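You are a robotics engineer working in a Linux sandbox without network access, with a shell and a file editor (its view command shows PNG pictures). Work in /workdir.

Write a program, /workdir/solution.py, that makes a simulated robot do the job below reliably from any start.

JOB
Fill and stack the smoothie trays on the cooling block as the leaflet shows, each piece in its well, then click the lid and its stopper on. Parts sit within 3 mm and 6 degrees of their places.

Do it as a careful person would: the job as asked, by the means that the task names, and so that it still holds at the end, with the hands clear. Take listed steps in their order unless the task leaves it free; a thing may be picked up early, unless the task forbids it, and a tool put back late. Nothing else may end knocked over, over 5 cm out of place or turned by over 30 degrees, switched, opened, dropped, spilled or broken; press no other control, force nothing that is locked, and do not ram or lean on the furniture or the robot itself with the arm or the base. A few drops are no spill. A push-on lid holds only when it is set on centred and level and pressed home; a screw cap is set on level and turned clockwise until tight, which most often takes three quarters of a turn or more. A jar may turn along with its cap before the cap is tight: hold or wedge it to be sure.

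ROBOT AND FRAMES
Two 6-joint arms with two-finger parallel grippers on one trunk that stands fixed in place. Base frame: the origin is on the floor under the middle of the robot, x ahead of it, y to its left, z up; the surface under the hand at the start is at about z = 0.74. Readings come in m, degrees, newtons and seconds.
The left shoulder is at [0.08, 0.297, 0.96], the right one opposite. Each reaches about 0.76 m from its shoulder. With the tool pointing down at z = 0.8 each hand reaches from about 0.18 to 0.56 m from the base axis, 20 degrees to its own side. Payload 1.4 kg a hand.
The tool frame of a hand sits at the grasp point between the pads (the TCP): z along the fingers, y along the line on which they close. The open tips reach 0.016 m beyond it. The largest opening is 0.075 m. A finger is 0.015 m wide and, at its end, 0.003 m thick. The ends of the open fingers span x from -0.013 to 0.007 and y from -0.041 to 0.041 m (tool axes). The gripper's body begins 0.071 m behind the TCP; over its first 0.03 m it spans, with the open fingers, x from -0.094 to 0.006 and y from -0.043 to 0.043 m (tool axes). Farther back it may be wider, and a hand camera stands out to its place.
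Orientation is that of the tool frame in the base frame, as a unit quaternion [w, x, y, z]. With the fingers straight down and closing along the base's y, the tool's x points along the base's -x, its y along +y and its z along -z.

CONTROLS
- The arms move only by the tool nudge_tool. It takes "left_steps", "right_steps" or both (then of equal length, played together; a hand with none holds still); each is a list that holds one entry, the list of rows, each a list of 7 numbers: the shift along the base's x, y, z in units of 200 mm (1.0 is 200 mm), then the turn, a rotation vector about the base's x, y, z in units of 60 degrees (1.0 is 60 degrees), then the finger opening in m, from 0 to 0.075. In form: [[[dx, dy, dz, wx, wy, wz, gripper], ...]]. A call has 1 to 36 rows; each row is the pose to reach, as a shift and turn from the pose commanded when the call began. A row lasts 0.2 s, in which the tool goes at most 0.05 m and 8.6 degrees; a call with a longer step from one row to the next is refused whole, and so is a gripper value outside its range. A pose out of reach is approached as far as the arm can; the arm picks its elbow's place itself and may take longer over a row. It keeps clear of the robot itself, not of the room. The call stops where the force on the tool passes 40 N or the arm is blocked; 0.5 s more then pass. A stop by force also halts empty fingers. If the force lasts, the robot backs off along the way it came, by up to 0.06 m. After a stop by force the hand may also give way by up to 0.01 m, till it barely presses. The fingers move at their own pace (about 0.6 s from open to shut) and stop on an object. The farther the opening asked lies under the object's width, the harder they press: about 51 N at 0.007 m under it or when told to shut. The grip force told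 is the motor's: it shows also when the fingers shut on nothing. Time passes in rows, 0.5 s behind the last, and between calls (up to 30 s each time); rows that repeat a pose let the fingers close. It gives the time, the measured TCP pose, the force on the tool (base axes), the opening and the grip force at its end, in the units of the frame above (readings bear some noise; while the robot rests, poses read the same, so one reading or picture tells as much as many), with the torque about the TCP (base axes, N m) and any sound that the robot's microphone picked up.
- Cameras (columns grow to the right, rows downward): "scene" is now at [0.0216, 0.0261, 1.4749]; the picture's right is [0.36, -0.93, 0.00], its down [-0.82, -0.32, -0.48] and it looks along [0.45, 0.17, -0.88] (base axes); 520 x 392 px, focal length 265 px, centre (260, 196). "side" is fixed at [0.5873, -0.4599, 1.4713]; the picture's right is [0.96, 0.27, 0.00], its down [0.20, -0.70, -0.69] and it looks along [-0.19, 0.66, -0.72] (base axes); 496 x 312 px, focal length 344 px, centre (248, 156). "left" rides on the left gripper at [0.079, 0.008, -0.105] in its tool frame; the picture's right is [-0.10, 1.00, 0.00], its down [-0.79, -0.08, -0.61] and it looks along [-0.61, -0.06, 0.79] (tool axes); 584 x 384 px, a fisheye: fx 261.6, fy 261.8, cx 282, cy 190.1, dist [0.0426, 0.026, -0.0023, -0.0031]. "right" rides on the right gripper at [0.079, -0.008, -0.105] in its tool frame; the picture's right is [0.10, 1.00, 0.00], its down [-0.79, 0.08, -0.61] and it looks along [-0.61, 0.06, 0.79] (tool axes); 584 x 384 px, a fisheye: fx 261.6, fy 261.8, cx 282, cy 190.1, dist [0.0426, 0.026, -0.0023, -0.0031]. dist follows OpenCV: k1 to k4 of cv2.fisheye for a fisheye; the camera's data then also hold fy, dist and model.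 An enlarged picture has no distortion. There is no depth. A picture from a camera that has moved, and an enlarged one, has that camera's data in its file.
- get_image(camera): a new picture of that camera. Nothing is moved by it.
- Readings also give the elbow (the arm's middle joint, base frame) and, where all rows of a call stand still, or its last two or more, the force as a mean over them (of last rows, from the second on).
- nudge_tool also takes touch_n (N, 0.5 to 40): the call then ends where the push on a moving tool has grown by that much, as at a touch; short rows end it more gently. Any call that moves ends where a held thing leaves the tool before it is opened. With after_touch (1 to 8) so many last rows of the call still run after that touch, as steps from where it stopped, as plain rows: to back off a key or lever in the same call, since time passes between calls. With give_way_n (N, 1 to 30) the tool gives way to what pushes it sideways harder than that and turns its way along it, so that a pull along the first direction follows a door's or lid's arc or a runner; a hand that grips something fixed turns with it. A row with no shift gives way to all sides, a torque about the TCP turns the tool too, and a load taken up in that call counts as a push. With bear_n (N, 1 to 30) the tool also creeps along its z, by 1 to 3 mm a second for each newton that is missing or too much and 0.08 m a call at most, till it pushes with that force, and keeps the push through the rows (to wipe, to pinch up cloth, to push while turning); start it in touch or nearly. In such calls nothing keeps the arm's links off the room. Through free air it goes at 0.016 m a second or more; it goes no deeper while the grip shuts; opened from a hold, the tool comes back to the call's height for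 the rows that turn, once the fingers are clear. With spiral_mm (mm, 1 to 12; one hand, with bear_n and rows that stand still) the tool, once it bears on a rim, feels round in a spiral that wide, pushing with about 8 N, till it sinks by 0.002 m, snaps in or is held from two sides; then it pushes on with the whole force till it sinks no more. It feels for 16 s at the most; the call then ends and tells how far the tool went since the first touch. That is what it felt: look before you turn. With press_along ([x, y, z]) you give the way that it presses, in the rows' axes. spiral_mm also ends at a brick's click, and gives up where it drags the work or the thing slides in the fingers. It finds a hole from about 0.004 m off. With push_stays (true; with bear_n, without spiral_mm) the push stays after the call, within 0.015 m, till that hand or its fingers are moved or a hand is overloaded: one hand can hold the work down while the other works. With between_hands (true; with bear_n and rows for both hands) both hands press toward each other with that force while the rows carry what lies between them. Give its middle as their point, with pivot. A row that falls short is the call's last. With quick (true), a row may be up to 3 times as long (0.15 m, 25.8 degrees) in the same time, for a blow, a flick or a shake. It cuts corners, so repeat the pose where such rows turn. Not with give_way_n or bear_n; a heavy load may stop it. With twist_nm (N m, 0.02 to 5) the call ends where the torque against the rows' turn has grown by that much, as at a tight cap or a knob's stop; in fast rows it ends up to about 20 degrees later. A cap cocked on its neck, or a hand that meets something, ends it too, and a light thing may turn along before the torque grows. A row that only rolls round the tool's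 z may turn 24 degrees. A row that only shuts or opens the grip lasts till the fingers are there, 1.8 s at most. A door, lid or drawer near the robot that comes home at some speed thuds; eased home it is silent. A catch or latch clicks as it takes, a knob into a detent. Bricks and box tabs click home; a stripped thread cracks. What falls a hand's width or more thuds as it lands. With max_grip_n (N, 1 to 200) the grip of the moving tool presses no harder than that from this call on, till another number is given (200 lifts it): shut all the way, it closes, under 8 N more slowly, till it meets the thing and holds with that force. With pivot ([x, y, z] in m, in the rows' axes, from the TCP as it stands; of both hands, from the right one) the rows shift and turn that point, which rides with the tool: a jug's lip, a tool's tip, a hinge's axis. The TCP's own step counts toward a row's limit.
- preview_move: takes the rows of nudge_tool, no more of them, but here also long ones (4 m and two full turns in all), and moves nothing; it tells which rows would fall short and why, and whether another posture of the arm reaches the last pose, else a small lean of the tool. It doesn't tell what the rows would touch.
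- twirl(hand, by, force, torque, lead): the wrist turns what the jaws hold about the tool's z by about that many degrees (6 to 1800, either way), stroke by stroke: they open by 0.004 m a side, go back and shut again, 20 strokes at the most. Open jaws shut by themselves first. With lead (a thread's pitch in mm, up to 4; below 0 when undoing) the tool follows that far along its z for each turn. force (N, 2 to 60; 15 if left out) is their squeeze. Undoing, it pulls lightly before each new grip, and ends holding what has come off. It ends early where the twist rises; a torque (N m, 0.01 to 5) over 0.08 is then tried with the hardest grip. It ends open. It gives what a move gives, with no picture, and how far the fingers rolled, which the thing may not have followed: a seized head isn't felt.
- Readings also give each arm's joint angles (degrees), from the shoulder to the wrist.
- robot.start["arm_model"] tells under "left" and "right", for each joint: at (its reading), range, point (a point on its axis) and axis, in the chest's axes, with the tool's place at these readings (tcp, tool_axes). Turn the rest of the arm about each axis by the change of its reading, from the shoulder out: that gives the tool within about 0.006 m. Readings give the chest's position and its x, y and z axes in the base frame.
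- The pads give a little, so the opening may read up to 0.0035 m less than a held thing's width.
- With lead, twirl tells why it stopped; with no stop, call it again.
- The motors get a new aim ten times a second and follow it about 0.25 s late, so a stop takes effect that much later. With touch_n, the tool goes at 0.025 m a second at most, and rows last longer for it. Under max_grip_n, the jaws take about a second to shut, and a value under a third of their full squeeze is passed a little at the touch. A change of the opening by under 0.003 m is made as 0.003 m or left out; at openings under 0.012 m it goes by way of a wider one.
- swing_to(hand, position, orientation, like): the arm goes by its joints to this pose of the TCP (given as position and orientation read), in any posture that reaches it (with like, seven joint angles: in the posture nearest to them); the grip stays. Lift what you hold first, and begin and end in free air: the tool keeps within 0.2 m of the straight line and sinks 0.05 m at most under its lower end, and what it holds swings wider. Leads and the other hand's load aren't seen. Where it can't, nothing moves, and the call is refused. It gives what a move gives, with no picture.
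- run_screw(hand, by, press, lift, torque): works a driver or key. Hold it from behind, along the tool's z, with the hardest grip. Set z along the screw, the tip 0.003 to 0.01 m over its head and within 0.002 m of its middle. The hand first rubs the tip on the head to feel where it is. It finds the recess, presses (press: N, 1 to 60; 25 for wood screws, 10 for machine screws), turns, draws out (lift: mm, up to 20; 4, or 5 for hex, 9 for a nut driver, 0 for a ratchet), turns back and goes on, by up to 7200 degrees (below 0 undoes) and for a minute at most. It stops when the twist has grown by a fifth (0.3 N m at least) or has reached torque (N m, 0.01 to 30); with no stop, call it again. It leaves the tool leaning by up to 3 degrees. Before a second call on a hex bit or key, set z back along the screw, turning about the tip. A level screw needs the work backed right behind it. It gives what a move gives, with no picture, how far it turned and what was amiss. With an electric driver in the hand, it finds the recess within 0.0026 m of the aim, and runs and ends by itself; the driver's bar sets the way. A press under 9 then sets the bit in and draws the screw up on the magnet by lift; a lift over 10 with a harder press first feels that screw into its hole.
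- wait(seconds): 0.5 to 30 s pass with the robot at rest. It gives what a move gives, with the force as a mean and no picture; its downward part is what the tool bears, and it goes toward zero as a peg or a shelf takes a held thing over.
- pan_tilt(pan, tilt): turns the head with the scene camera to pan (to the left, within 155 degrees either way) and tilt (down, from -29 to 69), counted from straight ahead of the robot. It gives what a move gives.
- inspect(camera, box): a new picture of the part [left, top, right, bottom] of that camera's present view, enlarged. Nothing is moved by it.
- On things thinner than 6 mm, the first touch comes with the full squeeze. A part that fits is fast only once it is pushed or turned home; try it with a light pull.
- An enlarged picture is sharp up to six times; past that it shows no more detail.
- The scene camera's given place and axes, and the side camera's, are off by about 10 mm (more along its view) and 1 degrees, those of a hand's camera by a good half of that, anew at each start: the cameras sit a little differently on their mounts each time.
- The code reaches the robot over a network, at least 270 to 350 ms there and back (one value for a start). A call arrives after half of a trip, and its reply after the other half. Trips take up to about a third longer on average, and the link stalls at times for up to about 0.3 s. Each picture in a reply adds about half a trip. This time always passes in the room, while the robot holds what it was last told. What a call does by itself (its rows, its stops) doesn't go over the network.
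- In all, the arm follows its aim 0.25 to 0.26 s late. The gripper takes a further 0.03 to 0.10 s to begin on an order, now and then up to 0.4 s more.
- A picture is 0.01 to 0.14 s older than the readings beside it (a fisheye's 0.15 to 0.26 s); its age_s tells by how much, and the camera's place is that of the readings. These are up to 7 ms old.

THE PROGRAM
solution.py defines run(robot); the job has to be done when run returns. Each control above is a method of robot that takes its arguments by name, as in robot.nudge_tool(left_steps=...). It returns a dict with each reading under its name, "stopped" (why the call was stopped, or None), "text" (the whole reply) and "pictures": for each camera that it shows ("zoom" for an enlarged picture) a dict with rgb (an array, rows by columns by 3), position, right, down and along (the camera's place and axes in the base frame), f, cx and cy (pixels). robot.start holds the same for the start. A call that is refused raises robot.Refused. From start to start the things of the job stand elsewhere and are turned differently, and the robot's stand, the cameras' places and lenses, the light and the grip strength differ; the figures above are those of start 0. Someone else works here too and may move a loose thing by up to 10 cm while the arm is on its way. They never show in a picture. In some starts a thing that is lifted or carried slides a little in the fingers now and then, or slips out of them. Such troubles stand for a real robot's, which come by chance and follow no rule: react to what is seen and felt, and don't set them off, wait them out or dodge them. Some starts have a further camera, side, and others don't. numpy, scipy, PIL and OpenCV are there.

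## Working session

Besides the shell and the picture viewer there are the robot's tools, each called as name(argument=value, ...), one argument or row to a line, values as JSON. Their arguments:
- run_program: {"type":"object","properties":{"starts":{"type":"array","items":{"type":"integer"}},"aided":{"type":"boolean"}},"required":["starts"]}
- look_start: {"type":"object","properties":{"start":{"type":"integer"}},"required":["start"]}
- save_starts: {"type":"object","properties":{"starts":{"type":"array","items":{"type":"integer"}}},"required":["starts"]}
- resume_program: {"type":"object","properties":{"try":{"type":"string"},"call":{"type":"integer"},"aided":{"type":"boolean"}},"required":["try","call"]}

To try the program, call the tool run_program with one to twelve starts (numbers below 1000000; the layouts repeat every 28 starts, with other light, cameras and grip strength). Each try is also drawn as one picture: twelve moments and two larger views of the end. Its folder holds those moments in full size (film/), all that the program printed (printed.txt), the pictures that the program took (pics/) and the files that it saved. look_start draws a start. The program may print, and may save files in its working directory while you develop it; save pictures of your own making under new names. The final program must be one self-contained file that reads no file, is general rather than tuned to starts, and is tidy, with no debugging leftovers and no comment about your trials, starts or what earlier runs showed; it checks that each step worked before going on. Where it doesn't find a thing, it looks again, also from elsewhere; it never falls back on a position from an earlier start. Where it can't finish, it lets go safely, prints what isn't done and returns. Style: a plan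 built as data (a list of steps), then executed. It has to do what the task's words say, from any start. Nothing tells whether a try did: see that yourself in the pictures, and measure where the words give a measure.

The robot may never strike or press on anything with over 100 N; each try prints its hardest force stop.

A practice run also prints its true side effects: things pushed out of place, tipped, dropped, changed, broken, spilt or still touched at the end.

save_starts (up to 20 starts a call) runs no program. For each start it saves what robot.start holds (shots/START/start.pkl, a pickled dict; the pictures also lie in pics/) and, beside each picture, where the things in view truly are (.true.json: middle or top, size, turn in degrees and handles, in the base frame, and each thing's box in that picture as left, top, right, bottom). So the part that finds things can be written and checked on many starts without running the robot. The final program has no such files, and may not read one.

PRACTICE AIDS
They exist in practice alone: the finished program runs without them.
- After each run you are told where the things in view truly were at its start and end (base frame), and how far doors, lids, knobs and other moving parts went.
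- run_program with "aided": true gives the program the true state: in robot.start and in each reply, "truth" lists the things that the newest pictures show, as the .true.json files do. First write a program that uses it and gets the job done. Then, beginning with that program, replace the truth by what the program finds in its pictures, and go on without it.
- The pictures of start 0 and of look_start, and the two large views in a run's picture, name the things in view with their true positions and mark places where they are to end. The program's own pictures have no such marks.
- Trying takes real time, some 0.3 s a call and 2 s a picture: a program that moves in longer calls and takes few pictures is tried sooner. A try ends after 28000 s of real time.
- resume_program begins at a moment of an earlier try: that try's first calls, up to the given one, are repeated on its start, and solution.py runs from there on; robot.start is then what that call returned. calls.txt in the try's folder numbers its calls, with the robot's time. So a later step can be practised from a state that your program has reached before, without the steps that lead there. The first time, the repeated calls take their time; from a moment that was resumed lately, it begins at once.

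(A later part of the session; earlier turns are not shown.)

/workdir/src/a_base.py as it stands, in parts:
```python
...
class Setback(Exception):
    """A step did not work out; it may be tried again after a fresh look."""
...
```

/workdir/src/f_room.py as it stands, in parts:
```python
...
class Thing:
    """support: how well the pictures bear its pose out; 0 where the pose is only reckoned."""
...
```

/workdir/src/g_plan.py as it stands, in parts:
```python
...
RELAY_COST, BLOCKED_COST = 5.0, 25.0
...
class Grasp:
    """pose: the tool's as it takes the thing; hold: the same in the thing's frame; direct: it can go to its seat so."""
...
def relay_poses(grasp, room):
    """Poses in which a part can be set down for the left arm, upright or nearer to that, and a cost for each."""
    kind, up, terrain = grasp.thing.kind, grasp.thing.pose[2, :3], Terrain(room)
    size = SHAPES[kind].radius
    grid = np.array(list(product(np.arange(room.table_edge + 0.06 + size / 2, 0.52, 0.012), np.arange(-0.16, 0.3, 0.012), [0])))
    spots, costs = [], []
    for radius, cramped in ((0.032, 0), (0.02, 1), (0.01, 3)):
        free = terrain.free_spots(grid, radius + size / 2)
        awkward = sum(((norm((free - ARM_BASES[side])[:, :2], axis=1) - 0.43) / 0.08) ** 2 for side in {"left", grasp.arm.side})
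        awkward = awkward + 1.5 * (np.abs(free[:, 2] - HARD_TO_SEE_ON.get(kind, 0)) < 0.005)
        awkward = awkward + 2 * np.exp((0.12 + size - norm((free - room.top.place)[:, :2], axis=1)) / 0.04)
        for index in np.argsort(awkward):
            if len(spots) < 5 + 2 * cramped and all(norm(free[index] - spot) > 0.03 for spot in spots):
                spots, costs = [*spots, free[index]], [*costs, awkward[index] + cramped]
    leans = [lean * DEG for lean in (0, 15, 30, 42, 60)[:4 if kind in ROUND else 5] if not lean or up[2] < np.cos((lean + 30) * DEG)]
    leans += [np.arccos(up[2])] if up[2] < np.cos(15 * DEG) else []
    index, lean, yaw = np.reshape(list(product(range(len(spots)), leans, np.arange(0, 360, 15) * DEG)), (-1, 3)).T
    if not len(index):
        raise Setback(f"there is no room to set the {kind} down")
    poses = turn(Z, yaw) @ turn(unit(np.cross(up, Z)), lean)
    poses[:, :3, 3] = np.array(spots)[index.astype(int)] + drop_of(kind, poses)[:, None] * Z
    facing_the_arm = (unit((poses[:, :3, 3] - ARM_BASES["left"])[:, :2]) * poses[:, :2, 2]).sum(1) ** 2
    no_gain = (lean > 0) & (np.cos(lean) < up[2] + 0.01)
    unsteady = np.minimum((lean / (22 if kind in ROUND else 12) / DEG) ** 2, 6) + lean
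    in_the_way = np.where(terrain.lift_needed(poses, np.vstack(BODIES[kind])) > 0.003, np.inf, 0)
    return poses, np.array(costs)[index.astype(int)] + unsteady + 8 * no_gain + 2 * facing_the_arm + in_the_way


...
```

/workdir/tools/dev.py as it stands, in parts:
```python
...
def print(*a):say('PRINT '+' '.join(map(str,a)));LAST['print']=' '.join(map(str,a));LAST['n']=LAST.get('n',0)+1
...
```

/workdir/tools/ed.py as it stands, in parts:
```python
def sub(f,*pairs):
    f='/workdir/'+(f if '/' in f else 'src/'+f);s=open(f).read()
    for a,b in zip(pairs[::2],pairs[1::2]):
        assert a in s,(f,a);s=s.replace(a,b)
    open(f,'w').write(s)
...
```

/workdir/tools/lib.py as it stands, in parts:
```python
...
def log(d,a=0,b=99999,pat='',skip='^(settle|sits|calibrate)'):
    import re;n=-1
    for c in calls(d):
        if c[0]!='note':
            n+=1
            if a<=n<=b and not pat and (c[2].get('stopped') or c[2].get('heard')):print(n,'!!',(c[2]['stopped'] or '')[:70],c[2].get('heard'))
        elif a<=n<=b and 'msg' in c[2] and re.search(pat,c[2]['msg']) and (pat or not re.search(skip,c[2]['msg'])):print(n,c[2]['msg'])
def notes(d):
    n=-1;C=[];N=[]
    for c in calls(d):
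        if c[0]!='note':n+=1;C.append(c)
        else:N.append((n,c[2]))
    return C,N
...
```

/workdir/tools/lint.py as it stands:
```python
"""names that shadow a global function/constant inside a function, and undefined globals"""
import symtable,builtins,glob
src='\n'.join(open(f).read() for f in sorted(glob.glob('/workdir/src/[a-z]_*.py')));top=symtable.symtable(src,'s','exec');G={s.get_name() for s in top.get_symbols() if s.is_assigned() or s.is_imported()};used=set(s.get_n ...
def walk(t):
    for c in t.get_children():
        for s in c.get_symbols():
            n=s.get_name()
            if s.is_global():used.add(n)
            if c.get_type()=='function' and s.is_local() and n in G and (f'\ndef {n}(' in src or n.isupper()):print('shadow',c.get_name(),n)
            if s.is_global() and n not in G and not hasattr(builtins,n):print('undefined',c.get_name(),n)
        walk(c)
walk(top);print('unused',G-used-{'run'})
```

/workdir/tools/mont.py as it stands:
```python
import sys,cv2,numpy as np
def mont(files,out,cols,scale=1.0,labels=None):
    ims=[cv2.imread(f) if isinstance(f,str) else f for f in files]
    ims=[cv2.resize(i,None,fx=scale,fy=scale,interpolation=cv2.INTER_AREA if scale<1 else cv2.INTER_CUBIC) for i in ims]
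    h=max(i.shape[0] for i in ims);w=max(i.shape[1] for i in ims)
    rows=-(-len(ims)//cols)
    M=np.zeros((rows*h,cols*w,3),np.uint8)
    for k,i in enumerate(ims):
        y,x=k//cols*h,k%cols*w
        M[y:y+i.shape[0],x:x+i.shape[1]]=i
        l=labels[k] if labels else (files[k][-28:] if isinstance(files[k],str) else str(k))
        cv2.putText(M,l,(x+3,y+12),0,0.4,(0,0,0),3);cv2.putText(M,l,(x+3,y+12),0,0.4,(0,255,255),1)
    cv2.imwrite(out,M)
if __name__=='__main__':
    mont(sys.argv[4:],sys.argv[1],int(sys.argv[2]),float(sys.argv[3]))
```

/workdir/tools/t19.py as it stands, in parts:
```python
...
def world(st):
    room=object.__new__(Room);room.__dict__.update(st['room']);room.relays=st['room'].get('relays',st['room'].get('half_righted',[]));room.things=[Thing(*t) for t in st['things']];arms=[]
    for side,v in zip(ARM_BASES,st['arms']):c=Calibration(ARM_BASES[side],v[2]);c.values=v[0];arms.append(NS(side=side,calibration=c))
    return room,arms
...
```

run_program(
  starts=[4,11,15],
  aided=true,
)

```text
start 4: the program ran to its end; ended at 446 s after 218 calls; force stops 0; side effects: none; picture: runs/031_start4/film.png
truly, at the start (base frame, m): cooling block middle [0.511, 0.139, 0.755], turned -29.0 degrees; yellow freezer tray middle [0.619, 0.513, 0.768], turned 74.0 degrees; banana round middle [0.432, -0.187, 0.76], turned 10.0 degrees; banana round middle [0.429, -0.129, 0.76], turned 13.0 degrees; banana round middle [0.432, -0.072, 0.76], turned 11.0 degrees; large date middle [0.484, -0.13, 0.758], turned -8.0 degrees; large date middle [0.485, -0.073, 0.758], turned 0.0 degrees; green freezer tray middle [0.54, 0.332, 0.768], turned 0.0 degrees; banana round middle [0.432, -0.018, 0.76], turned 11.0 degrees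; dried apricot middle [0.377, -0.131, 0.758], turned -10.0 degrees; banana round middle [0.325, -0.254, 0.755], turned -100.0 degrees; brazil nut middle [0.485, -0.24, 0.758], turned -1.0 degrees; brazil nut middle [0.539, -0.249, 0.758], turned 44.0 degrees; pink freezer tray middle [0.377, 0.515, 0.768], turned -99.0 degrees; dried apricot middle [0.355, -0.068, 0.758], turned 161.0 degrees; banana round middle [0.489, -0.182, 0.76], turned -96.0 degrees
truly, at the end (base frame, m): cooling block middle [0.511, 0.14, 0.755], turned -29.0 degrees; yellow freezer tray middle [0.51, 0.139, 0.783], turned -29.0 degrees; banana round middle [0.432, -0.187, 0.76], turned 10.0 degrees; banana round middle [0.429, -0.129, 0.76], turned 13.0 degrees; banana round middle [0.432, -0.072, 0.76], turned 11.0 degrees; large date middle [0.484, -0.13, 0.758], turned -8.0 degrees; large date middle [0.485, -0.073, 0.758], turned 0.0 degrees; green freezer tray middle [0.509, 0.139, 0.814], turned -29.0 degrees; banana round middle [0.433, -0.018, 0.76], turned 11.0 degrees; dried apricot middle [0.377, -0.131, 0.758], turned -10.0 degrees; banana round middle [0.325, -0.254, 0.755], turned -100.0 degrees; brazil nut middle [0.485, -0.24, 0.758], turned -1.0 degrees; brazil nut middle [0.539, -0.249, 0.758], turned 44.0 degrees; pink freezer tray middle [0.508, 0.139, 0.845], turned 150.0 degrees; dried apricot middle [0.355, -0.068, 0.758], turned 161.0 degrees; banana round middle [0.489, -0.182, 0.76], turned -96.0 degrees
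cpu 11 prints 15 left 2

start 11: the program ran to its end; ended at 465 s after 222 calls; force stops 0; side effects: none; picture: runs/031_start11/film.png
truly, at the start (base frame, m): cooling block middle [0.488, 0.183, 0.755], turned 99.0 degrees; yellow freezer tray middle [0.624, 0.566, 0.768], turned -90.0 degrees; banana round middle [0.482, -0.137, 0.76], turned 10.0 degrees; banana round middle [0.479, -0.079, 0.76], turned 13.0 degrees; banana round middle [0.595, -0.167, 0.76], turned 177.0 degrees; large date middle [0.534, -0.08, 0.758], turned -8.0 degrees; large date middle [0.535, -0.023, 0.758], turned 0.0 degrees; green freezer tray middle [0.484, 0.385, 0.768], turned 1.0 degrees; banana round middle [0.482, 0.032, 0.76], turned 11.0 degrees; dried apricot middle [0.48, -0.024, 0.758], turned -170.0 degrees; banana round middle [0.372, -0.154, 0.755], turned 91.0 degrees; brazil nut middle [0.698, -0.223, 0.758], turned 62.0 degrees; brazil nut middle [0.432, -0.188, 0.758], turned 100.0 degrees; pink freezer tray middle [0.464, 0.566, 0.768], turned -90.0 degrees; dried apricot middle [0.424, -0.024, 0.758], turned -18.0 degrees; banana round middle [0.426, -0.134, 0.76], turned -11.0 degrees
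truly, at the end (base frame, m): cooling block middle [0.488, 0.183, 0.755], turned 99.0 degrees; yellow freezer tray middle [0.487, 0.183, 0.783], turned -81.0 degrees; banana round middle [0.482, -0.137, 0.76], turned 10.0 degrees; banana round middle [0.479, -0.079, 0.76], turned 13.0 degrees; banana round middle [0.595, -0.167, 0.76], turned 177.0 degrees; large date middle [0.534, -0.08, 0.758], turned -8.0 degrees; large date middle [0.535, -0.023, 0.758], turned 0.0 degrees; green freezer tray middle [0.486, 0.183, 0.814], turned -81.0 degrees; banana round middle [0.482, 0.032, 0.76], turned 11.0 degrees; dried apricot middle [0.48, -0.024, 0.758], turned -170.0 degrees; banana round middle [0.372, -0.154, 0.755], turned 91.0 degrees; brazil nut middle [0.698, -0.223, 0.758], turned 62.0 degrees; brazil nut middle [0.432, -0.188, 0.758], turned 100.0 degrees; pink freezer tray middle [0.486, 0.184, 0.845], turned -81.0 degrees; dried apricot middle [0.424, -0.024, 0.758], turned -18.0 degrees; banana round middle [0.426, -0.134, 0.76], turned -11.0 degrees
cpu 12 prints 16 left 2

start 15: the program ran to its end; ended at 438 s after 217 calls; force stops 0; side effects: none; picture: runs/031_start15/film.png
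truly, at the start (base frame, m): cooling block middle [0.456, 0.102, 0.755], turned -178.0 degrees; yellow freezer tray middle [0.525, 0.47, 0.768], turned -90.0 degrees; banana round middle [0.328, -0.277, 0.76], turned 12.0 degrees; banana round middle [0.348, -0.224, 0.76], turned -8.0 degrees; banana round middle [0.382, -0.121, 0.76], turned 11.0 degrees; large date middle [0.434, -0.18, 0.758], turned -8.0 degrees; large date middle [0.435, -0.123, 0.758], turned 0.0 degrees; green freezer tray middle [0.49, 0.282, 0.768], turned 0.0 degrees; banana round middle [0.383, -0.068, 0.76], turned 11.0 degrees; dried apricot middle [0.271, -0.202, 0.751], turned -16.0 degrees; banana round middle [0.273, -0.267, 0.755], turned -126.0 degrees; brazil nut middle [0.435, -0.29, 0.758], turned -1.0 degrees; brazil nut middle [0.58, -0.313, 0.758], turned 166.0 degrees; pink freezer tray middle [0.356, 0.532, 0.768], turned -72.0 degrees; dried apricot middle [0.324, -0.149, 0.758], turned 96.0 degrees; banana round middle [0.441, -0.238, 0.76], turned 116.0 degrees
truly, at the end (base frame, m): cooling block middle [0.456, 0.102, 0.755], turned -178.0 degrees; yellow freezer tray middle [0.456, 0.103, 0.783], turned -178.0 degrees; banana round middle [0.328, -0.277, 0.76], turned 12.0 degrees; banana round middle [0.348, -0.224, 0.76], turned -8.0 degrees; banana round middle [0.382, -0.121, 0.76], turned 11.0 degrees; large date middle [0.434, -0.18, 0.758], turned -8.0 degrees; large date middle [0.435, -0.123, 0.758], turned 0.0 degrees; green freezer tray middle [0.457, 0.103, 0.814], turned 2.0 degrees; banana round middle [0.383, -0.068, 0.76], turned 11.0 degrees; dried apricot middle [0.271, -0.202, 0.751], turned -16.0 degrees; banana round middle [0.272,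 -0.267, 0.755], turned -126.0 degrees; brazil nut middle [0.435, -0.29, 0.758], turned -1.0 degrees; brazil nut middle [0.58, -0.313, 0.758], turned 166.0 degrees; pink freezer tray middle [0.457, 0.104, 0.845], turned -178.0 degrees; dried apricot middle [0.324, -0.149, 0.758], turned 96.0 degrees; banana round middle [0.441, -0.238, 0.76], turned 116.0 degrees
cpu 11 prints 15 left 2
```

```bash
cd /workdir; tools/r tools/grade.py 031; tools/r <<'E'
from lib import *
log('031_start4',160,200,pat='lid|carried')
E
```

```text
031_start4 calls 219 t 446 snaps 0 thuds []
    170 lid on pink: lid can't be put down as it is held ,173 ,176 ,179 ,182 ,185 ,188 ,191 ,194 ,197 ,200 ,203 ,206 ,209
    218 left 2
031_start11 calls 223 t 465 snaps 0 thuds []
    87 green on yellow: green does not look as it did
    174 lid on pink: there is no room to set lid down ,177 ,180 ,183 ,186 ,189 ,192 ,195 ,198 ,201 ,204 ,207 ,210 ,213
    222 left 2
031_start15 calls 218 t 437 snaps 0 thuds []
    169 lid on pink: lid can't be put down as it is held ,172 ,175 ,178 ,181 ,184 ,187 ,190 ,193 ,196 ,199 ,202 ,205 ,208
    217 left 2
163 approach right lid at [600.8 -96.8 758.5] yaw 89 tilt 0.1 cost 13.8 w 0.038 lean 38 direct False
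170 PRINT lid on the pink tray: the lid can't be put down as it is held
173 === lid on the pink tray
173 PRINT lid on the pink tray: the lid can't be put down as it is held
176 === lid on the pink tray
176 PRINT lid on the pink tray: the lid can't be put down as it is held
179 === lid on the pink tray
179 PRINT lid on the pink tray: the lid can't be put down as it is held
182 === lid on the pink tray
182 PRINT lid on the pink tray: the lid can't be put down as it is held
185 === lid on the pink tray
185 PRINT lid on the pink tray: the lid can't be put down as it is held
188 === lid on the pink tray
188 PRINT lid on the pink tray: the lid can't be put down as it is held
191 === lid on the pink tray
191 PRINT lid on the pink tray: the lid can't be put down as it is held
194 === lid on the pink tray
194 PRINT lid on the pink tray: the lid can't be put down as it is held
197 === lid on the pink tray
197 PRINT lid on the pink tray: the lid can't be put down as it is held
200 === lid on the pink tray
200 PRINT lid on the pink tray: the lid can't be put down as it is held
```

```bash
cd /workdir; tools/r <<'E'
from ed import *
sub('g_plan.py','''    if not len(index):
        raise Setback(f"there is no room to set the {kind} down")
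''','',
'''    return poses, np.array(costs)[index.astype(int)] + unsteady + 8 * no_gain + 2 * facing_the_arm + in_the_way
''','''    costs = np.array(costs)[index.astype(int)] + unsteady + 8 * no_gain + 2 * facing_the_arm + in_the_way
    return np.array([*poses, grasp.thing.pose]), np.r_[costs, BLOCKED_COST]
''','np.array(spots)[index.astype(int)]','np.reshape(spots, (-1, 3))[index.astype(int)]',
'upright or nearer to that, and a cost for each."""','upright or nearer to that, else as it lay; and their costs."""')
from t19 import *
for d in ('031_start4','031_start11'):
    C,N=notes(d);st=[k['state'] for n,k in N if 'state' in k and k['state']['held']][-1];room,arms=world(st);side,kind,tp,*rest=st['held'];g=Grasp(0,arms[1],Thing(kind,tp),*rest)
    P,c=relay_poses(g,room);print(P.shape,np.sort(c)[:3])
log('031_start11',83,92)
E
tools/r tools/lint.py; tools/r tools/build.py tools/rec.py tools/dev.py
```

```text
(49, 4, 4) [22.03 22.03 22.03]
(1, 4, 4) [25.]
85 survey b/y ban6 apr3 dat4 nut2 sto1 yel1 gre1 pin1 lid1 hol1
85 === green tray on the yellow tray
85 choose left green tray at [482.4 389.8 785.5] yaw 2 tilt 0.1 cost 0.8 w 0.003 lean 8 direct True
87 sight green sup 0.09 d [-4.8 -2.1 -1.2 -0.3 -0.5 0.6]
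87 PRINT green tray on the yellow tray: the green tray does not look as it did
undefined top self
unused {'SIDE'}
```

run_program(
  starts=[4,6,9,11,14,15,16,17,19,20,22,27],
  aided=true,
)

```text
start 4: the program ran to its end; ended at 2308 s after 1109 calls; force stops 0; side effects: none; picture: runs/032_start4/film.png
truly, at the start (base frame, m): cooling block middle [0.511, 0.139, 0.755], turned -29.0 degrees; yellow freezer tray middle [0.619, 0.513, 0.768], turned 74.0 degrees; banana round middle [0.432, -0.187, 0.76], turned 10.0 degrees; banana round middle [0.429, -0.129, 0.76], turned 13.0 degrees; banana round middle [0.432, -0.072, 0.76], turned 11.0 degrees; large date middle [0.484, -0.13, 0.758], turned -8.0 degrees; large date middle [0.485, -0.073, 0.758], turned 0.0 degrees; green freezer tray middle [0.54, 0.332, 0.768], turned 0.0 degrees; banana round middle [0.432, -0.018, 0.76], turned 11.0 degrees; dried apricot middle [0.377, -0.131, 0.758], turned -10.0 degrees; banana round middle [0.325, -0.254, 0.755], turned -100.0 degrees; brazil nut middle [0.485, -0.24, 0.758], turned -1.0 degrees; brazil nut middle [0.539, -0.249, 0.758], turned 44.0 degrees; pink freezer tray middle [0.377, 0.515, 0.768], turned -99.0 degrees; dried apricot middle [0.355, -0.068, 0.758], turned 161.0 degrees; banana round middle [0.489, -0.182, 0.76], turned -96.0 degrees
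truly, at the end (base frame, m): cooling block middle [0.511, 0.139, 0.755], turned -29.0 degrees; yellow freezer tray middle [0.51, 0.14, 0.783], turned -29.0 degrees; banana round middle [0.478, 0.19, 0.813], turned 78.0 degrees; banana round middle [0.541, 0.09, 0.782], turned 84.0 degrees; banana round middle [0.478, 0.189, 0.782], turned 114.0 degrees; large date middle [0.451, 0.139, 0.842], turned 151.0 degrees; large date middle [0.452, 0.138, 0.78], turned -29.0 degrees; green freezer tray middle [0.509, 0.139, 0.814], turned -30.0 degrees; banana round middle [0.51, 0.139, 0.782], turned 41.0 degrees; dried apricot middle [0.477, 0.189, 0.842], turned 105.0 degrees; banana round middle [0.542, 0.09, 0.813], turned -116.0 degrees; brazil nut middle [0.568, 0.14, 0.811], turned 150.0 degrees; brazil nut middle [0.452, 0.139, 0.811], turned 150.0 degrees; pink freezer tray middle [0.509, 0.139, 0.845], turned 150.0 degrees; dried apricot middle [0.511, 0.141, 0.811], turned -121.0 degrees; banana round middle [0.508, 0.14, 0.844], turned -59.0 degrees
cpu 67 prints 5 All steps are done.

start 6: the program ran to its end; ended at 2110 s after 1042 calls; force stops 0; side effects: pack yellow banana broken; picture: runs/032_start6/film.png
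truly, at the start (base frame, m): cooling block middle [0.339, 0.123, 0.755], turned -170.0 degrees; yellow freezer tray middle [0.453, 0.503, 0.768], turned -90.0 degrees; banana round middle [0.332, -0.187, 0.76], turned 10.0 degrees; banana round middle [0.421, -0.257, 0.76], turned -120.0 degrees; banana round middle [0.332, -0.072, 0.76], turned 11.0 degrees; large date middle [0.278, -0.05, 0.758], turned 160.0 degrees; large date middle [0.38, -0.103, 0.758], turned -79.0 degrees; green freezer tray middle [0.417, 0.315, 0.768], turned 0.0 degrees; banana round middle [0.332, -0.018, 0.76], turned 11.0 degrees; dried apricot middle [0.277, -0.131, 0.758], turned -10.0 degrees; banana round middle [0.276, -0.24, 0.76], turned -16.0 degrees; brazil nut middle [0.332, -0.26, 0.758], turned 116.0 degrees; brazil nut middle [0.386, -0.188, 0.758], turned 1.0 degrees; pink freezer tray middle [0.293, 0.504, 0.768], turned -90.0 degrees; dried apricot middle [0.222, -0.105, 0.751], turned 56.0 degrees; banana round middle [0.276, -0.184, 0.76], turned -11.0 degrees
truly, at the end (base frame, m): cooling block middle [0.339, 0.122, 0.755], turned -171.0 degrees; yellow freezer tray middle [0.339, 0.122, 0.783], turned -171.0 degrees; banana round middle [0.337, 0.118, 0.844], turned 91.0 degrees; banana round middle [0.394, 0.103, 0.813], turned -24.0 degrees; banana round middle [0.284, 0.141, 0.782], turned 125.0 degrees; large date middle [0.294, 0.085, 0.78], turned -170.0 degrees; large date middle [0.381, 0.153, 0.842], turned 9.0 degrees; green freezer tray middle [0.339, 0.122, 0.814], turned 8.0 degrees; banana round middle [0.339, 0.122, 0.782], turned 92.0 degrees; dried apricot middle [0.281, 0.138, 0.842], turned -85.0 degrees; banana round middle [0.284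, 0.14, 0.813], turned -61.0 degrees; brazil nut middle [0.294, 0.086, 0.811], turned -172.0 degrees; brazil nut middle [0.383, 0.157, 0.811], turned -172.0 degrees; pink freezer tray middle [0.338, 0.121, 0.845], turned -171.0 degrees; dried apricot middle [0.393, 0.102, 0.842], turned -125.0 degrees; banana round middle [0.394, 0.104, 0.782], turned 11.0 degrees
cpu 60 prints 6 All steps are done.

start 9: the program ran to its end; ended at 1921 s after 1007 calls; force stops 0; side effects: none; picture: runs/032_start9/film.png
truly, at the start (base frame, m): cooling block middle [0.553, 0.241, 0.755], turned -97.0 degrees; yellow freezer tray middle [0.575, 0.62, 0.768], turned -90.0 degrees; banana round middle [0.432, -0.087, 0.76], turned 10.0 degrees; banana round middle [0.429, -0.029, 0.76], turned 13.0 degrees; banana round middle [0.384, 0.131, 0.75], turned -9.0 degrees; large date middle [0.484, -0.03, 0.758], turned -8.0 degrees; large date middle [0.485, 0.027, 0.758], turned 0.0 degrees; green freezer tray middle [0.54, 0.432, 0.768], turned 0.0 degrees; banana round middle [0.432, 0.082, 0.76], turned 11.0 degrees; dried apricot middle [0.409, 0.02, 0.758], turned 174.0 degrees; banana round middle [0.336, -0.143, 0.76], turned -4.0 degrees; brazil nut middle [0.516, -0.141, 0.758], turned -146.0 degrees; brazil nut middle [0.486, -0.088, 0.758], turned 1.0 degrees; pink freezer tray middle [0.415, 0.62, 0.768], turned -90.0 degrees; dried apricot middle [0.345, 0.03, 0.758], turned -142.0 degrees; banana round middle [0.376, -0.084, 0.76], turned -11.0 degrees
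truly, at the end (base frame, m): cooling block middle [0.553, 0.241, 0.755], turned -98.0 degrees; yellow freezer tray middle [0.552, 0.24, 0.783], turned -98.0 degrees; banana round middle [0.518, 0.194, 0.813], turned 53.0 degrees; banana round middle [0.585, 0.288, 0.813], turned 51.0 degrees; banana round middle [0.519, 0.193, 0.782], turned 76.0 degrees; large date middle [0.573, 0.187, 0.842], turned 84.0 degrees; large date middle [0.529, 0.294, 0.842], turned 83.0 degrees; green freezer tray middle [0.552, 0.24, 0.814], turned -98.0 degrees; banana round middle [0.553, 0.24, 0.782], turned 19.0 degrees; dried apricot middle [0.517, 0.193, 0.842], turned -141.0 degrees; banana round middle [0.552, 0.241, 0.844], turned 38.0 degrees; brazil nut middle [0.573, 0.187, 0.811], turned -96.0 degrees; brazil nut middle [0.53, 0.293, 0.811], turned 82.0 degrees; pink freezer tray middle [0.551, 0.241, 0.845], turned -98.0 degrees; dried apricot middle [0.587, 0.288, 0.842], turned 111.0 degrees; banana round middle [0.587, 0.288, 0.782], turned 20.0 degrees
cpu 74 prints 15 Not done: lid on the pink tray; stopper on the lid

start 11: the program ran to its end; ended at 825 s after 439 calls; force stops 0; side effects: none; picture: runs/032_start11/film.png
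truly, at the start (base frame, m): cooling block middle [0.488, 0.183, 0.755], turned 99.0 degrees; yellow freezer tray middle [0.624, 0.566, 0.768], turned -90.0 degrees; banana round middle [0.482, -0.137, 0.76], turned 10.0 degrees; banana round middle [0.479, -0.079, 0.76], turned 13.0 degrees; banana round middle [0.595, -0.167, 0.76], turned 177.0 degrees; large date middle [0.534, -0.08, 0.758], turned -8.0 degrees; large date middle [0.535, -0.023, 0.758], turned 0.0 degrees; green freezer tray middle [0.484, 0.385, 0.768], turned 1.0 degrees; banana round middle [0.482, 0.032, 0.76], turned 11.0 degrees; dried apricot middle [0.48, -0.024, 0.758], turned -170.0 degrees; banana round middle [0.372, -0.154, 0.755], turned 91.0 degrees; brazil nut middle [0.698, -0.223, 0.758], turned 62.0 degrees; brazil nut middle [0.432, -0.188, 0.758], turned 100.0 degrees; pink freezer tray middle [0.464, 0.566, 0.768], turned -90.0 degrees; dried apricot middle [0.424, -0.024, 0.758], turned -18.0 degrees; banana round middle [0.426, -0.134, 0.76], turned -11.0 degrees
truly, at the end (base frame, m): cooling block middle [0.488, 0.183, 0.755], turned 99.0 degrees; yellow freezer tray middle [0.487, 0.183, 0.783], turned -81.0 degrees; banana round middle [0.482, -0.137, 0.76], turned 10.0 degrees; banana round middle [0.47, 0.129, 0.782], turned 36.0 degrees; banana round middle [0.595, -0.167, 0.76], turned 177.0 degrees; large date middle [0.534, -0.08, 0.758], turned -8.0 degrees; large date middle [0.522, 0.14, 0.78], turned -80.0 degrees; green freezer tray middle [0.486, 0.184, 0.814], turned -81.0 degrees; banana round middle [0.487, 0.183, 0.782], turned 40.0 degrees; dried apricot middle [0.48, -0.024, 0.758], turned -170.0 degrees; banana round middle [0.372, -0.154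, 0.755], turned 91.0 degrees; brazil nut middle [0.698, -0.223, 0.758], turned 62.0 degrees; brazil nut middle [0.523, 0.139, 0.811], turned 99.0 degrees; pink freezer tray middle [0.477, 0.582, 0.768], turned -87.0 degrees; dried apricot middle [0.424, -0.024, 0.758], turned -18.0 degrees; banana round middle [0.506, 0.239, 0.782], turned 51.0 degrees
cpu 32 prints 15 Not done: nut in the green tray (long 2); apricot in the green tray (m

start 14: the program ran to its end; ended at 1904 s after 937 calls; force stops 0; side effects: none; picture: runs/032_start14/film.png
truly, at the start (base frame, m): cooling block middle [0.534, 0.189, 0.755], turned 160.0 degrees; yellow freezer tray middle [0.575, 0.57, 0.768], turned -90.0 degrees; banana round middle [0.432, -0.137, 0.76], turned 10.0 degrees; banana round middle [0.429, -0.079, 0.76], turned 13.0 degrees; banana round middle [0.432, -0.022, 0.76], turned 11.0 degrees; large date middle [0.524, -0.154, 0.758], turned 4.0 degrees; large date middle [0.485, -0.023, 0.758], turned 0.0 degrees; green freezer tray middle [0.536, 0.399, 0.768], turned -2.0 degrees; banana round middle [0.432, 0.032, 0.76], turned 11.0 degrees; dried apricot middle [0.377, -0.081, 0.758], turned -10.0 degrees; banana round middle [0.323, -0.152, 0.755], turned 174.0 degrees; brazil nut middle [0.519, -0.208, 0.758], turned -69.0 degrees; brazil nut middle [0.437, -0.203, 0.758], turned 155.0 degrees; pink freezer tray middle [0.415, 0.57, 0.768], turned -90.0 degrees; dried apricot middle [0.374, -0.024, 0.758], turned -18.0 degrees; banana round middle [0.376, -0.134, 0.76], turned -11.0 degrees
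truly, at the end (base frame, m): cooling block middle [0.534, 0.189, 0.755], turned 160.0 degrees; yellow freezer tray middle [0.534, 0.189, 0.783], turned 160.0 degrees; banana round middle [0.534, 0.191, 0.844], turned 28.0 degrees; banana round middle [0.573, 0.147, 0.782], turned 36.0 degrees; banana round middle [0.495, 0.233, 0.782], turned 14.0 degrees; large date middle [0.477, 0.181, 0.842], turned -21.0 degrees; large date middle [0.476, 0.18, 0.78], turned -20.0 degrees; green freezer tray middle [0.535, 0.19, 0.814], turned -21.0 degrees; banana round middle [0.533, 0.19, 0.782], turned 27.0 degrees; dried apricot middle [0.496, 0.235, 0.842], turned -155.0 degrees; banana round middle [0.574, 0.146, 0.813], turned -129.0 degrees; brazil nut middle [0.477, 0.181, 0.811], turned -20.0 degrees; brazil nut middle [0.591, 0.2, 0.811], turned -20.0 degrees; pink freezer tray middle [0.536, 0.19, 0.845], turned 159.0 degrees; dried apricot middle [0.535, 0.19, 0.811], turned 7.0 degrees; banana round middle [0.495, 0.233, 0.813], turned 123.0 degrees
cpu 51 prints 3 All steps are done.

start 15: the program ran to its end; ended at 998 s after 748 calls; force stops 0; side effects: none; picture: runs/032_start15/film.png
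truly, at the start (base frame, m): cooling block middle [0.456, 0.102, 0.755], turned -178.0 degrees; yellow freezer tray middle [0.525, 0.47, 0.768], turned -90.0 degrees; banana round middle [0.328, -0.277, 0.76], turned 12.0 degrees; banana round middle [0.348, -0.224, 0.76], turned -8.0 degrees; banana round middle [0.382, -0.121, 0.76], turned 11.0 degrees; large date middle [0.434, -0.18, 0.758], turned -8.0 degrees; large date middle [0.435, -0.123, 0.758], turned 0.0 degrees; green freezer tray middle [0.49, 0.282, 0.768], turned 0.0 degrees; banana round middle [0.383, -0.068, 0.76], turned 11.0 degrees; dried apricot middle [0.271, -0.202, 0.751], turned -16.0 degrees; banana round middle [0.273, -0.267, 0.755], turned -126.0 degrees; brazil nut middle [0.435, -0.29, 0.758], turned -1.0 degrees; brazil nut middle [0.58, -0.313, 0.758], turned 166.0 degrees; pink freezer tray middle [0.356, 0.532, 0.768], turned -72.0 degrees; dried apricot middle [0.324, -0.149, 0.758], turned 96.0 degrees; banana round middle [0.441, -0.238, 0.76], turned 116.0 degrees
truly, at the end (base frame, m): cooling block middle [0.456, 0.102, 0.755], turned -178.0 degrees; yellow freezer tray middle [0.456, 0.103, 0.783], turned -178.0 degrees; banana round middle [0.328, -0.277, 0.76], turned 12.0 degrees; banana round middle [0.508, 0.077, 0.782], turned 47.0 degrees; banana round middle [0.402, 0.128, 0.782], turned -33.0 degrees; large date middle [0.434, -0.18, 0.758], turned -8.0 degrees; large date middle [0.407, 0.071, 0.78], turned 2.0 degrees; green freezer tray middle [0.455, 0.103, 0.814], turned 2.0 degrees; banana round middle [0.456, 0.103, 0.782], turned 30.0 degrees; dried apricot middle [0.271, -0.202, 0.751], turned -16.0 degrees; banana round middle [0.272, -0.267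, 0.755], turned -126.0 degrees; brazil nut middle [0.306, 0.054, 0.748], turned 44.0 degrees; brazil nut middle [0.503, 0.135, 0.811], turned -177.0 degrees; pink freezer tray middle [0.356, 0.532, 0.768], turned -72.0 degrees; dried apricot middle [0.324, -0.149, 0.758], turned 96.0 degrees; banana round middle [0.441, -0.238, 0.76], turned 116.0 degrees
cpu 52 prints 16 Not done: nut in the green tray (long 2); apricot in the green tray (m

start 16: the program ran to its end; ended at 1382 s after 717 calls; force stops 0; side effects: none; picture: runs/032_start16/film.png
truly, at the start (base frame, m): cooling block middle [0.347, 0.09, 0.755], turned 18.0 degrees; yellow freezer tray middle [0.523, 0.47, 0.768], turned -14.0 degrees; banana round middle [0.332, -0.237, 0.76], turned 10.0 degrees; banana round middle [0.329, -0.179, 0.76], turned 13.0 degrees; banana round middle [0.332, -0.122, 0.76], turned 11.0 degrees; large date middle [0.384, -0.18, 0.758], turned -8.0 degrees; large date middle [0.385, -0.123, 0.758], turned 0.0 degrees; green freezer tray middle [0.44, 0.282, 0.768], turned 0.0 degrees; banana round middle [0.332, -0.068, 0.76], turned 11.0 degrees; dried apricot middle [0.277, -0.181, 0.758], turned -10.0 degrees; banana round middle [0.276, -0.29, 0.76], turned -16.0 degrees; brazil nut middle [0.385, -0.29, 0.758], turned -1.0 degrees; brazil nut middle [0.386, -0.238, 0.758], turned 1.0 degrees; pink freezer tray middle [0.315, 0.47, 0.768], turned -90.0 degrees; dried apricot middle [0.274, -0.124, 0.758], turned -18.0 degrees; banana round middle [0.276, -0.234, 0.76], turned -11.0 degrees
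truly, at the end (base frame, m): cooling block middle [0.347, 0.09, 0.755], turned 18.0 degrees; yellow freezer tray middle [0.348, 0.09, 0.783], turned 18.0 degrees; banana round middle [0.29, 0.098, 0.813], turned -30.0 degrees; banana round middle [0.29, 0.099, 0.782], turned -37.0 degrees; banana round middle [0.405, 0.079, 0.782], turned -2.0 degrees; large date middle [0.386, 0.131, 0.842], turned 17.0 degrees; large date middle [0.385, 0.134, 0.78], turned 17.0 degrees; green freezer tray middle [0.348, 0.089, 0.814], turned 18.0 degrees; banana round middle [0.347, 0.09, 0.782], turned -50.0 degrees; dried apricot middle [0.407, 0.077, 0.842], turned -11.0 degrees; banana round middle [0.348, 0.089, 0.844], turned -52.0 degrees; brazil nut middle [0.386, 0.132, 0.811], turned 17.0 degrees; brazil nut middle [0.309, 0.046, 0.811], turned 18.0 degrees; pink freezer tray middle [0.348, 0.088, 0.845], turned -162.0 degrees; dried apricot middle [0.29, 0.099, 0.842], turned -77.0 degrees; banana round middle [0.407, 0.079, 0.813], turned 118.0 degrees
cpu 41 prints 1 All steps are done.

start 17: the program ran to its end; ended at 1679 s after 838 calls; force stops 0; side effects: none; picture: runs/032_start17/film.png
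truly, at the start (base frame, m): cooling block middle [0.431, 0.138, 0.755], turned -78.0 degrees; yellow freezer tray middle [0.484, 0.522, 0.768], turned -2.0 degrees; banana round middle [0.332, -0.187, 0.76], turned 10.0 degrees; banana round middle [0.437, -0.254, 0.76], turned 15.0 degrees; banana round middle [0.332, -0.072, 0.76], turned 11.0 degrees; large date middle [0.384, -0.13, 0.758], turned -8.0 degrees; large date middle [0.385, -0.073, 0.758], turned 0.0 degrees; green freezer tray middle [0.421, 0.34, 0.768], turned -3.0 degrees; banana round middle [0.332, -0.018, 0.76], turned 11.0 degrees; dried apricot middle [0.277, -0.131, 0.758], turned -10.0 degrees; banana round middle [0.276, -0.24, 0.76], turned -16.0 degrees; brazil nut middle [0.392, -0.251, 0.758], turned -95.0 degrees; brazil nut middle [0.386, -0.188, 0.758], turned 1.0 degrees; pink freezer tray middle [0.306, 0.534, 0.768], turned -93.0 degrees; dried apricot middle [0.274, -0.074, 0.758], turned -18.0 degrees; banana round middle [0.276, -0.184, 0.76], turned -11.0 degrees
truly, at the end (base frame, m): cooling block middle [0.431, 0.138, 0.755], turned -78.0 degrees; yellow freezer tray middle [0.43, 0.139, 0.783], turned -78.0 degrees; banana round middle [0.446, 0.196, 0.813], turned 65.0 degrees; banana round middle [0.415, 0.083, 0.813], turned 8.0 degrees; banana round middle [0.446, 0.196, 0.782], turned 175.0 degrees; large date middle [0.471, 0.097, 0.842], turned -77.0 degrees; large date middle [0.391, 0.18, 0.78], turned -78.0 degrees; green freezer tray middle [0.43, 0.14, 0.814], turned -78.0 degrees; banana round middle [0.431, 0.139, 0.782], turned 91.0 degrees; dried apricot middle [0.447, 0.196, 0.842], turned 69.0 degrees; banana round middle [0.43, 0.14, 0.844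], turned 20.0 degrees; brazil nut middle [0.391, 0.182, 0.811], turned 102.0 degrees; brazil nut middle [0.469, 0.096, 0.811], turned -79.0 degrees; pink freezer tray middle [0.43, 0.14, 0.845], turned 102.0 degrees; dried apricot middle [0.43, 0.14, 0.811], turned 9.0 degrees; banana round middle [0.416, 0.083, 0.782], turned 75.0 degrees
cpu 48 prints 4 All steps are done.

start 19: the program ran to its end; ended at 1842 s after 940 calls; force stops 0; side effects: none; picture: runs/032_start19/film.png
truly, at the start (base frame, m): cooling block middle [0.43, 0.225, 0.755], turned 178.0 degrees; yellow freezer tray middle [0.652, 0.622, 0.768], turned -35.0 degrees; banana round middle [0.432, -0.086, 0.76], turned 10.0 degrees; banana round middle [0.379, -0.059, 0.76], turned -160.0 degrees; banana round middle [0.432, 0.029, 0.76], turned 11.0 degrees; large date middle [0.484, -0.03, 0.758], turned -8.0 degrees; large date middle [0.485, 0.027, 0.758], turned 0.0 degrees; green freezer tray middle [0.47, 0.41, 0.768], turned 25.0 degrees; banana round middle [0.432, 0.106, 0.76], turned 1.0 degrees; dried apricot middle [0.56, -0.116, 0.758], turned -136.0 degrees; banana round middle [0.376, -0.14, 0.76], turned -16.0 degrees; brazil nut middle [0.485, -0.139, 0.758], turned -1.0 degrees; brazil nut middle [0.5, -0.105, 0.758], turned -1.0 degrees; pink freezer tray middle [0.46, 0.647, 0.768], turned -89.0 degrees; dried apricot middle [0.374, 0.026, 0.758], turned -18.0 degrees; banana round middle [0.321, -0.041, 0.755], turned -124.0 degrees
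truly, at the end (base frame, m): cooling block middle [0.43, 0.225, 0.755], turned 178.0 degrees; yellow freezer tray middle [0.43, 0.226, 0.783], turned 178.0 degrees; banana round middle [0.48, 0.197, 0.813], turned 1.0 degrees; banana round middle [0.481, 0.198, 0.782], turned 63.0 degrees; banana round middle [0.378, 0.254, 0.782], turned -72.0 degrees; large date middle [0.484, 0.254, 0.842], turned -2.0 degrees; large date middle [0.379, 0.198, 0.78], turned -1.0 degrees; green freezer tray middle [0.431, 0.227, 0.814], turned -2.0 degrees; banana round middle [0.43, 0.226, 0.782], turned 0.0 degrees; dried apricot middle [0.482, 0.197, 0.842], turned -30.0 degrees; banana round middle [0.432, 0.228, 0.844], turned 27.0 degrees; brazil nut middle [0.381, 0.199, 0.811], turned -2.0 degrees; brazil nut middle [0.482, 0.254, 0.811], turned -2.0 degrees; pink freezer tray middle [0.431, 0.227, 0.845], turned 178.0 degrees; dried apricot middle [0.431, 0.226, 0.811], turned -2.0 degrees; banana round middle [0.38, 0.255, 0.813], turned -178.0 degrees
cpu 55 prints 4 All steps are done.

start 20: the program ran to its end; ended at 1395 s after 717 calls; force stops 0; side effects: none; picture: runs/032_start20/film.png
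truly, at the start (base frame, m): cooling block middle [0.405, 0.185, 0.755], turned -88.0 degrees; yellow freezer tray middle [0.574, 0.572, 0.766], turned -105.0 degrees; banana round middle [0.332, -0.136, 0.76], turned 10.0 degrees; banana round middle [0.329, -0.078, 0.76], turned 13.0 degrees; banana round middle [0.332, -0.021, 0.76], turned 11.0 degrees; large date middle [0.384, -0.08, 0.758], turned -8.0 degrees; large date middle [0.385, -0.023, 0.758], turned 0.0 degrees; green freezer tray middle [0.44, 0.382, 0.768], turned 0.0 degrees; banana round middle [0.332, 0.032, 0.76], turned 11.0 degrees; dried apricot middle [0.277, -0.081, 0.758], turned -10.0 degrees; banana round middle [0.259, -0.146, 0.76], turned -145.0 degrees; brazil nut middle [0.385, -0.19, 0.758], turned -1.0 degrees; brazil nut middle [0.386, -0.138, 0.758], turned 1.0 degrees; pink freezer tray middle [0.297, 0.626, 0.768], turned -1.0 degrees; dried apricot middle [0.221, -0.024, 0.751], turned 62.0 degrees; banana round middle [0.224, -0.079, 0.755], turned 13.0 degrees
truly, at the end (base frame, m): cooling block middle [0.404, 0.185, 0.755], turned -88.0 degrees; yellow freezer tray middle [0.404, 0.185, 0.783], turned -88.0 degrees; banana round middle [0.428, 0.239, 0.813], turned 78.0 degrees; banana round middle [0.429, 0.239, 0.782], turned -24.0 degrees; banana round middle [0.379, 0.133, 0.782], turned -14.0 degrees; large date middle [0.436, 0.138, 0.842], turned -90.0 degrees; large date middle [0.435, 0.136, 0.78], turned -88.0 degrees; green freezer tray middle [0.404, 0.186, 0.814], turned -89.0 degrees; banana round middle [0.404, 0.185, 0.782], turned 82.0 degrees; dried apricot middle [0.403, 0.187, 0.811], turned 38.0 degrees; banana round middle [0.377, 0.133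, 0.813], turned -83.0 degrees; brazil nut middle [0.374, 0.236, 0.811], turned 92.0 degrees; brazil nut middle [0.434, 0.137, 0.811], turned -88.0 degrees; pink freezer tray middle [0.404, 0.186, 0.845], turned -89.0 degrees; dried apricot middle [0.43, 0.238, 0.842], turned -58.0 degrees; banana round middle [0.404, 0.187, 0.844], turned 101.0 degrees
cpu 50 prints 15 Not done: lid on the pink tray; stopper on the lid

start 22: the program ran to its end; ended at 1345 s after 710 calls; force stops 0; side effects: none; picture: runs/032_start22/film.png
truly, at the start (base frame, m): cooling block middle [0.382, 0.123, 0.755], turned -167.0 degrees; yellow freezer tray middle [0.472, 0.518, 0.768], turned -90.0 degrees; banana round middle [0.332, -0.187, 0.76], turned 10.0 degrees; banana round middle [0.329, -0.129, 0.76], turned 13.0 degrees; banana round middle [0.332, -0.072, 0.76], turned 11.0 degrees; large date middle [0.384, -0.13, 0.758], turned -8.0 degrees; large date middle [0.385, -0.073, 0.758], turned 0.0 degrees; green freezer tray middle [0.406, 0.332, 0.768], turned -168.0 degrees; banana round middle [0.332, -0.018, 0.76], turned 11.0 degrees; dried apricot middle [0.277, -0.131, 0.758], turned -10.0 degrees; banana round middle [0.276, -0.24, 0.76], turned -16.0 degrees; brazil nut middle [0.45, -0.236, 0.758], turned 128.0 degrees; brazil nut middle [0.359, -0.252, 0.758], turned 73.0 degrees; pink freezer tray middle [0.312, 0.519, 0.768], turned -90.0 degrees; dried apricot middle [0.222, -0.115, 0.751], turned 44.0 degrees; banana round middle [0.276, -0.184, 0.76], turned -11.0 degrees
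truly, at the end (base frame, m): cooling block middle [0.382, 0.123, 0.755], turned -167.0 degrees; yellow freezer tray middle [0.383, 0.124, 0.783], turned -167.0 degrees; banana round middle [0.326, 0.14, 0.813], turned 47.0 degrees; banana round middle [0.439, 0.11, 0.782], turned -33.0 degrees; banana round middle [0.327, 0.138, 0.782], turned -55.0 degrees; large date middle [0.427, 0.165, 0.842], turned 13.0 degrees; large date middle [0.341, 0.086, 0.78], turned 13.0 degrees; green freezer tray middle [0.384, 0.125, 0.814], turned -167.0 degrees; banana round middle [0.382, 0.124, 0.782], turned -50.0 degrees; dried apricot middle [0.277, -0.131, 0.758], turned -10.0 degrees; banana round middle [0.276, -0.24, 0.76], turned -16.0 degrees; brazil nut middle [0.341, 0.086, 0.811], turned -168.0 degrees; brazil nut middle [0.425, 0.165, 0.811], turned 13.0 degrees; pink freezer tray middle [0.384, 0.125, 0.845], turned -167.0 degrees; dried apricot middle [0.222, -0.115, 0.751], turned 44.0 degrees; banana round middle [0.44, 0.11, 0.813], turned -16.0 degrees
cpu 48 prints 15 Not done: date in the pink tray (long 2); banana in the pink tray (mid

start 27: the program ran to its end; ended at 678 s after 330 calls; force stops 0; side effects: none; picture: runs/032_start27/film.png
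truly, at the start (base frame, m): cooling block middle [0.52, 0.118, 0.755], turned 5.0 degrees; yellow freezer tray middle [0.66, 0.515, 0.768], turned -36.0 degrees; banana round middle [0.432, -0.187, 0.76], turned 10.0 degrees; banana round middle [0.429, -0.129, 0.76], turned 13.0 degrees; banana round middle [0.485, -0.015, 0.76], turned -148.0 degrees; large date middle [0.491, -0.138, 0.758], turned 164.0 degrees; large date middle [0.449, -0.073, 0.758], turned -83.0 degrees; green freezer tray middle [0.54, 0.332, 0.768], turned 0.0 degrees; banana round middle [0.403, -0.026, 0.76], turned -21.0 degrees; dried apricot middle [0.377, -0.131, 0.758], turned -10.0 degrees; banana round middle [0.376, -0.24, 0.76], turned -16.0 degrees; brazil nut middle [0.485, -0.24, 0.758], turned -1.0 degrees; brazil nut middle [0.486, -0.188, 0.758], turned 1.0 degrees; pink freezer tray middle [0.415, 0.52, 0.768], turned -90.0 degrees; dried apricot middle [0.346, -0.061, 0.758], turned -44.0 degrees; banana round middle [0.376, -0.184, 0.76], turned -11.0 degrees
truly, at the end (base frame, m): cooling block middle [0.52, 0.118, 0.755], turned 5.0 degrees; yellow freezer tray middle [0.52, 0.117, 0.783], turned 5.0 degrees; banana round middle [0.432, -0.187, 0.76], turned 10.0 degrees; banana round middle [0.429, -0.128, 0.76], turned 13.0 degrees; banana round middle [0.519, 0.117, 0.782], turned -143.0 degrees; large date middle [0.491, -0.138, 0.758], turned 164.0 degrees; large date middle [0.566, 0.151, 0.78], turned 5.0 degrees; green freezer tray middle [0.54, 0.332, 0.768], turned 0.0 degrees; banana round middle [0.573, 0.094, 0.782], turned -14.0 degrees; dried apricot middle [0.377, -0.131, 0.758], turned -10.0 degrees; banana round middle [0.376, -0.24,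 0.76], turned -16.0 degrees; brazil nut middle [0.485, -0.24, 0.758], turned -1.0 degrees; brazil nut middle [0.486, -0.188, 0.758], turned 1.0 degrees; pink freezer tray middle [0.472, 0.522, 0.768], turned -91.0 degrees; dried apricot middle [0.346, -0.061, 0.758], turned -44.0 degrees; banana round middle [0.376, -0.184, 0.76], turned -11.0 degrees
cpu 19 prints 15 Not done: banana in the yellow tray (round 2); green tray on the yello
```

```bash
cd /workdir; tools/r tools/grade.py 032
```

```text
032_start4 calls 1110 t 2305 snaps 2 thuds [] | true 12 off 1.2/2.8 yaw 1 tilt 0 | -1+1+0 -1-1-0 +0+0+0 | seen 1.9mm 0.7deg
    899 lid on pink: fingers did not get round lid
    964 lid on pink: lid did not click ,991 ,1019
    1109 All steps are done.
032_start6 calls 1043 t 2107 snaps 2 thuds [] | true 12 off 0.8/4.8 yaw 1 tilt 0 | +0+0+0 +0+0-0 -1-1+0 | seen 2.4mm 1.6deg
    60 yellow on block: (left hand): held thing left tool ,79
    474 banana green (round 1): fingers did not get round banana
    912 lid on pink: fingers did not get round lid
    955 lid on pink: (left hand): held thing left tool
    1042 All steps are done.
032_start9 calls 1008 t 1875 snaps 0 thuds [] | true 12 off 1.0/2.2 yaw 2 tilt 0 | -1-1+0 +0+0-0 -1+1+0 | seen 2.3mm 2.6deg
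    341 banana yellow (round 2): (left hand): held thing left tool
    944 lid on pink: no lid is within reach ,949 ,954 ,959 ,964 ,968 ,973 ,978 ,983 ,988 ,993 ,998 ,1003
    1007 Not done: lid on pink; stopper on lid
032_start11 calls 440 t 814 snaps 0 thuds [] | true 5 off 0.6/2.4 yaw 1 tilt 0 | -1+0+0 -1+1-0 -9+398-77 | seen 2.0mm 5.5deg
    356 nut green (long 2): no nut is within reach ,365 ,371 ,379 ,385 ,390 ,395 ,400 ,405 ,410 ,415 ,423 ,429 ,434
    439 Not done: nut green (long 2); apricot green (middle); banana green (round 1); banana green
032_start14 calls 938 t 1901 snaps 2 thuds [] | true 12 off 1.4/2.2 yaw 1 tilt 0 | +0+0+0 +1+1-0 +1+0+0 | seen 2.0mm 5.8deg
    367 nut green (long 1): nut is no longer where it was ,376
    937 All steps are done.
032_start15 calls 749 t 991 snaps 0 thuds [] | true 5 off 1.2/1.6 yaw 1 tilt 0 | +0+1+0 -1+0-0 -99+429-77 | seen 0.9mm 1.3deg
    270 nut green (long 1): nut is no longer where it was
    369 nut green (long 2): no nut is within reach ,398 ,427 ,456 ,485 ,514 ,543 ,572 ,601 ,629 ,658 ,687 ,716 ,744
    748 Not done: nut green (long 2); apricot green (middle); banana green (round 1); banana green
032_start16 calls 718 t 1379 snaps 2 thuds [] | true 12 off 1.0/1.9 yaw 1 tilt 0 | +1+0+0 +0-1-0 +0-1+0 | seen 1.9mm 6.0deg
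    717 All steps are done.
032_start17 calls 839 t 1677 snaps 2 thuds [] | true 12 off 1.0/2.2 yaw 1 tilt 0 | -1+1+0 +0+1-0 +0+0+0 | seen 1.6mm 4.4deg
    143 banana yellow (middle): banana is no longer where it was
    232 banana yellow (round 2): yellow does not look as it did
    752 lid on pink: lid did not click
    838 All steps are done.
032_start19 calls 941 t 1840 snaps 2 thuds [] | true 12 off 1.1/2.4 yaw 1 tilt 0 | +0+1+0 +1+1-0 +0+0+0 | seen 2.0mm 4.8deg
    407 apricot green (middle): apricot is no longer where it was
    699 apricot pink (round 1): apricot is no longer where it was
    718 apricot pink (round 1): apricot is not hand as it should be
    940 All steps are done.
032_start20 calls 718 t 1374 snaps 1 thuds [] | true 12 off 1.0/2.6 yaw 1 tilt 0 | +0+0+0 +0+1-0 +0+0+0 | seen 1.6mm 1.2deg
    691 lid on pink: pink is not in sight ,693 ,695 ,697 ,699 ,701 ,703 ,705 ,707 ,709 ,711 ,713 ,715 ,717
    717 Not done: lid on pink; stopper on lid
032_start22 calls 711 t 1343 snaps 0 thuds [] | true 9 off 1.0/1.5 yaw 1 tilt 0 | +1+1+0 +1+1-0 +0+0+0 | seen 1.8mm 0.7deg
    577 date pink (long 2): no date is within reach ,590 ,601 ,611 ,620 ,630 ,640 ,649 ,657 ,665 ,674 ,685 ,695 ,705
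    710 Not done: date pink (long 2); banana pink (middle); apricot pink (round 1); apricot pink (
032_start27 calls 331 t 678 snaps 0 thuds [] | true 4 off 1.4/6.0 yaw 0 tilt 1 | +0-1+0 +20+215-46 -68+190-31 | seen 1.2mm 0.6deg
    248 banana yellow (round 2): yellow does not look as it did ,257 ,266 ,271 ,276 ,281 ,286 ,291 ,296 ,301 ,306 ,311 ,316 ,321
    330 Not done: banana yellow (round 2); green on yellow; nut green (long 1); nut green (long 2)
```

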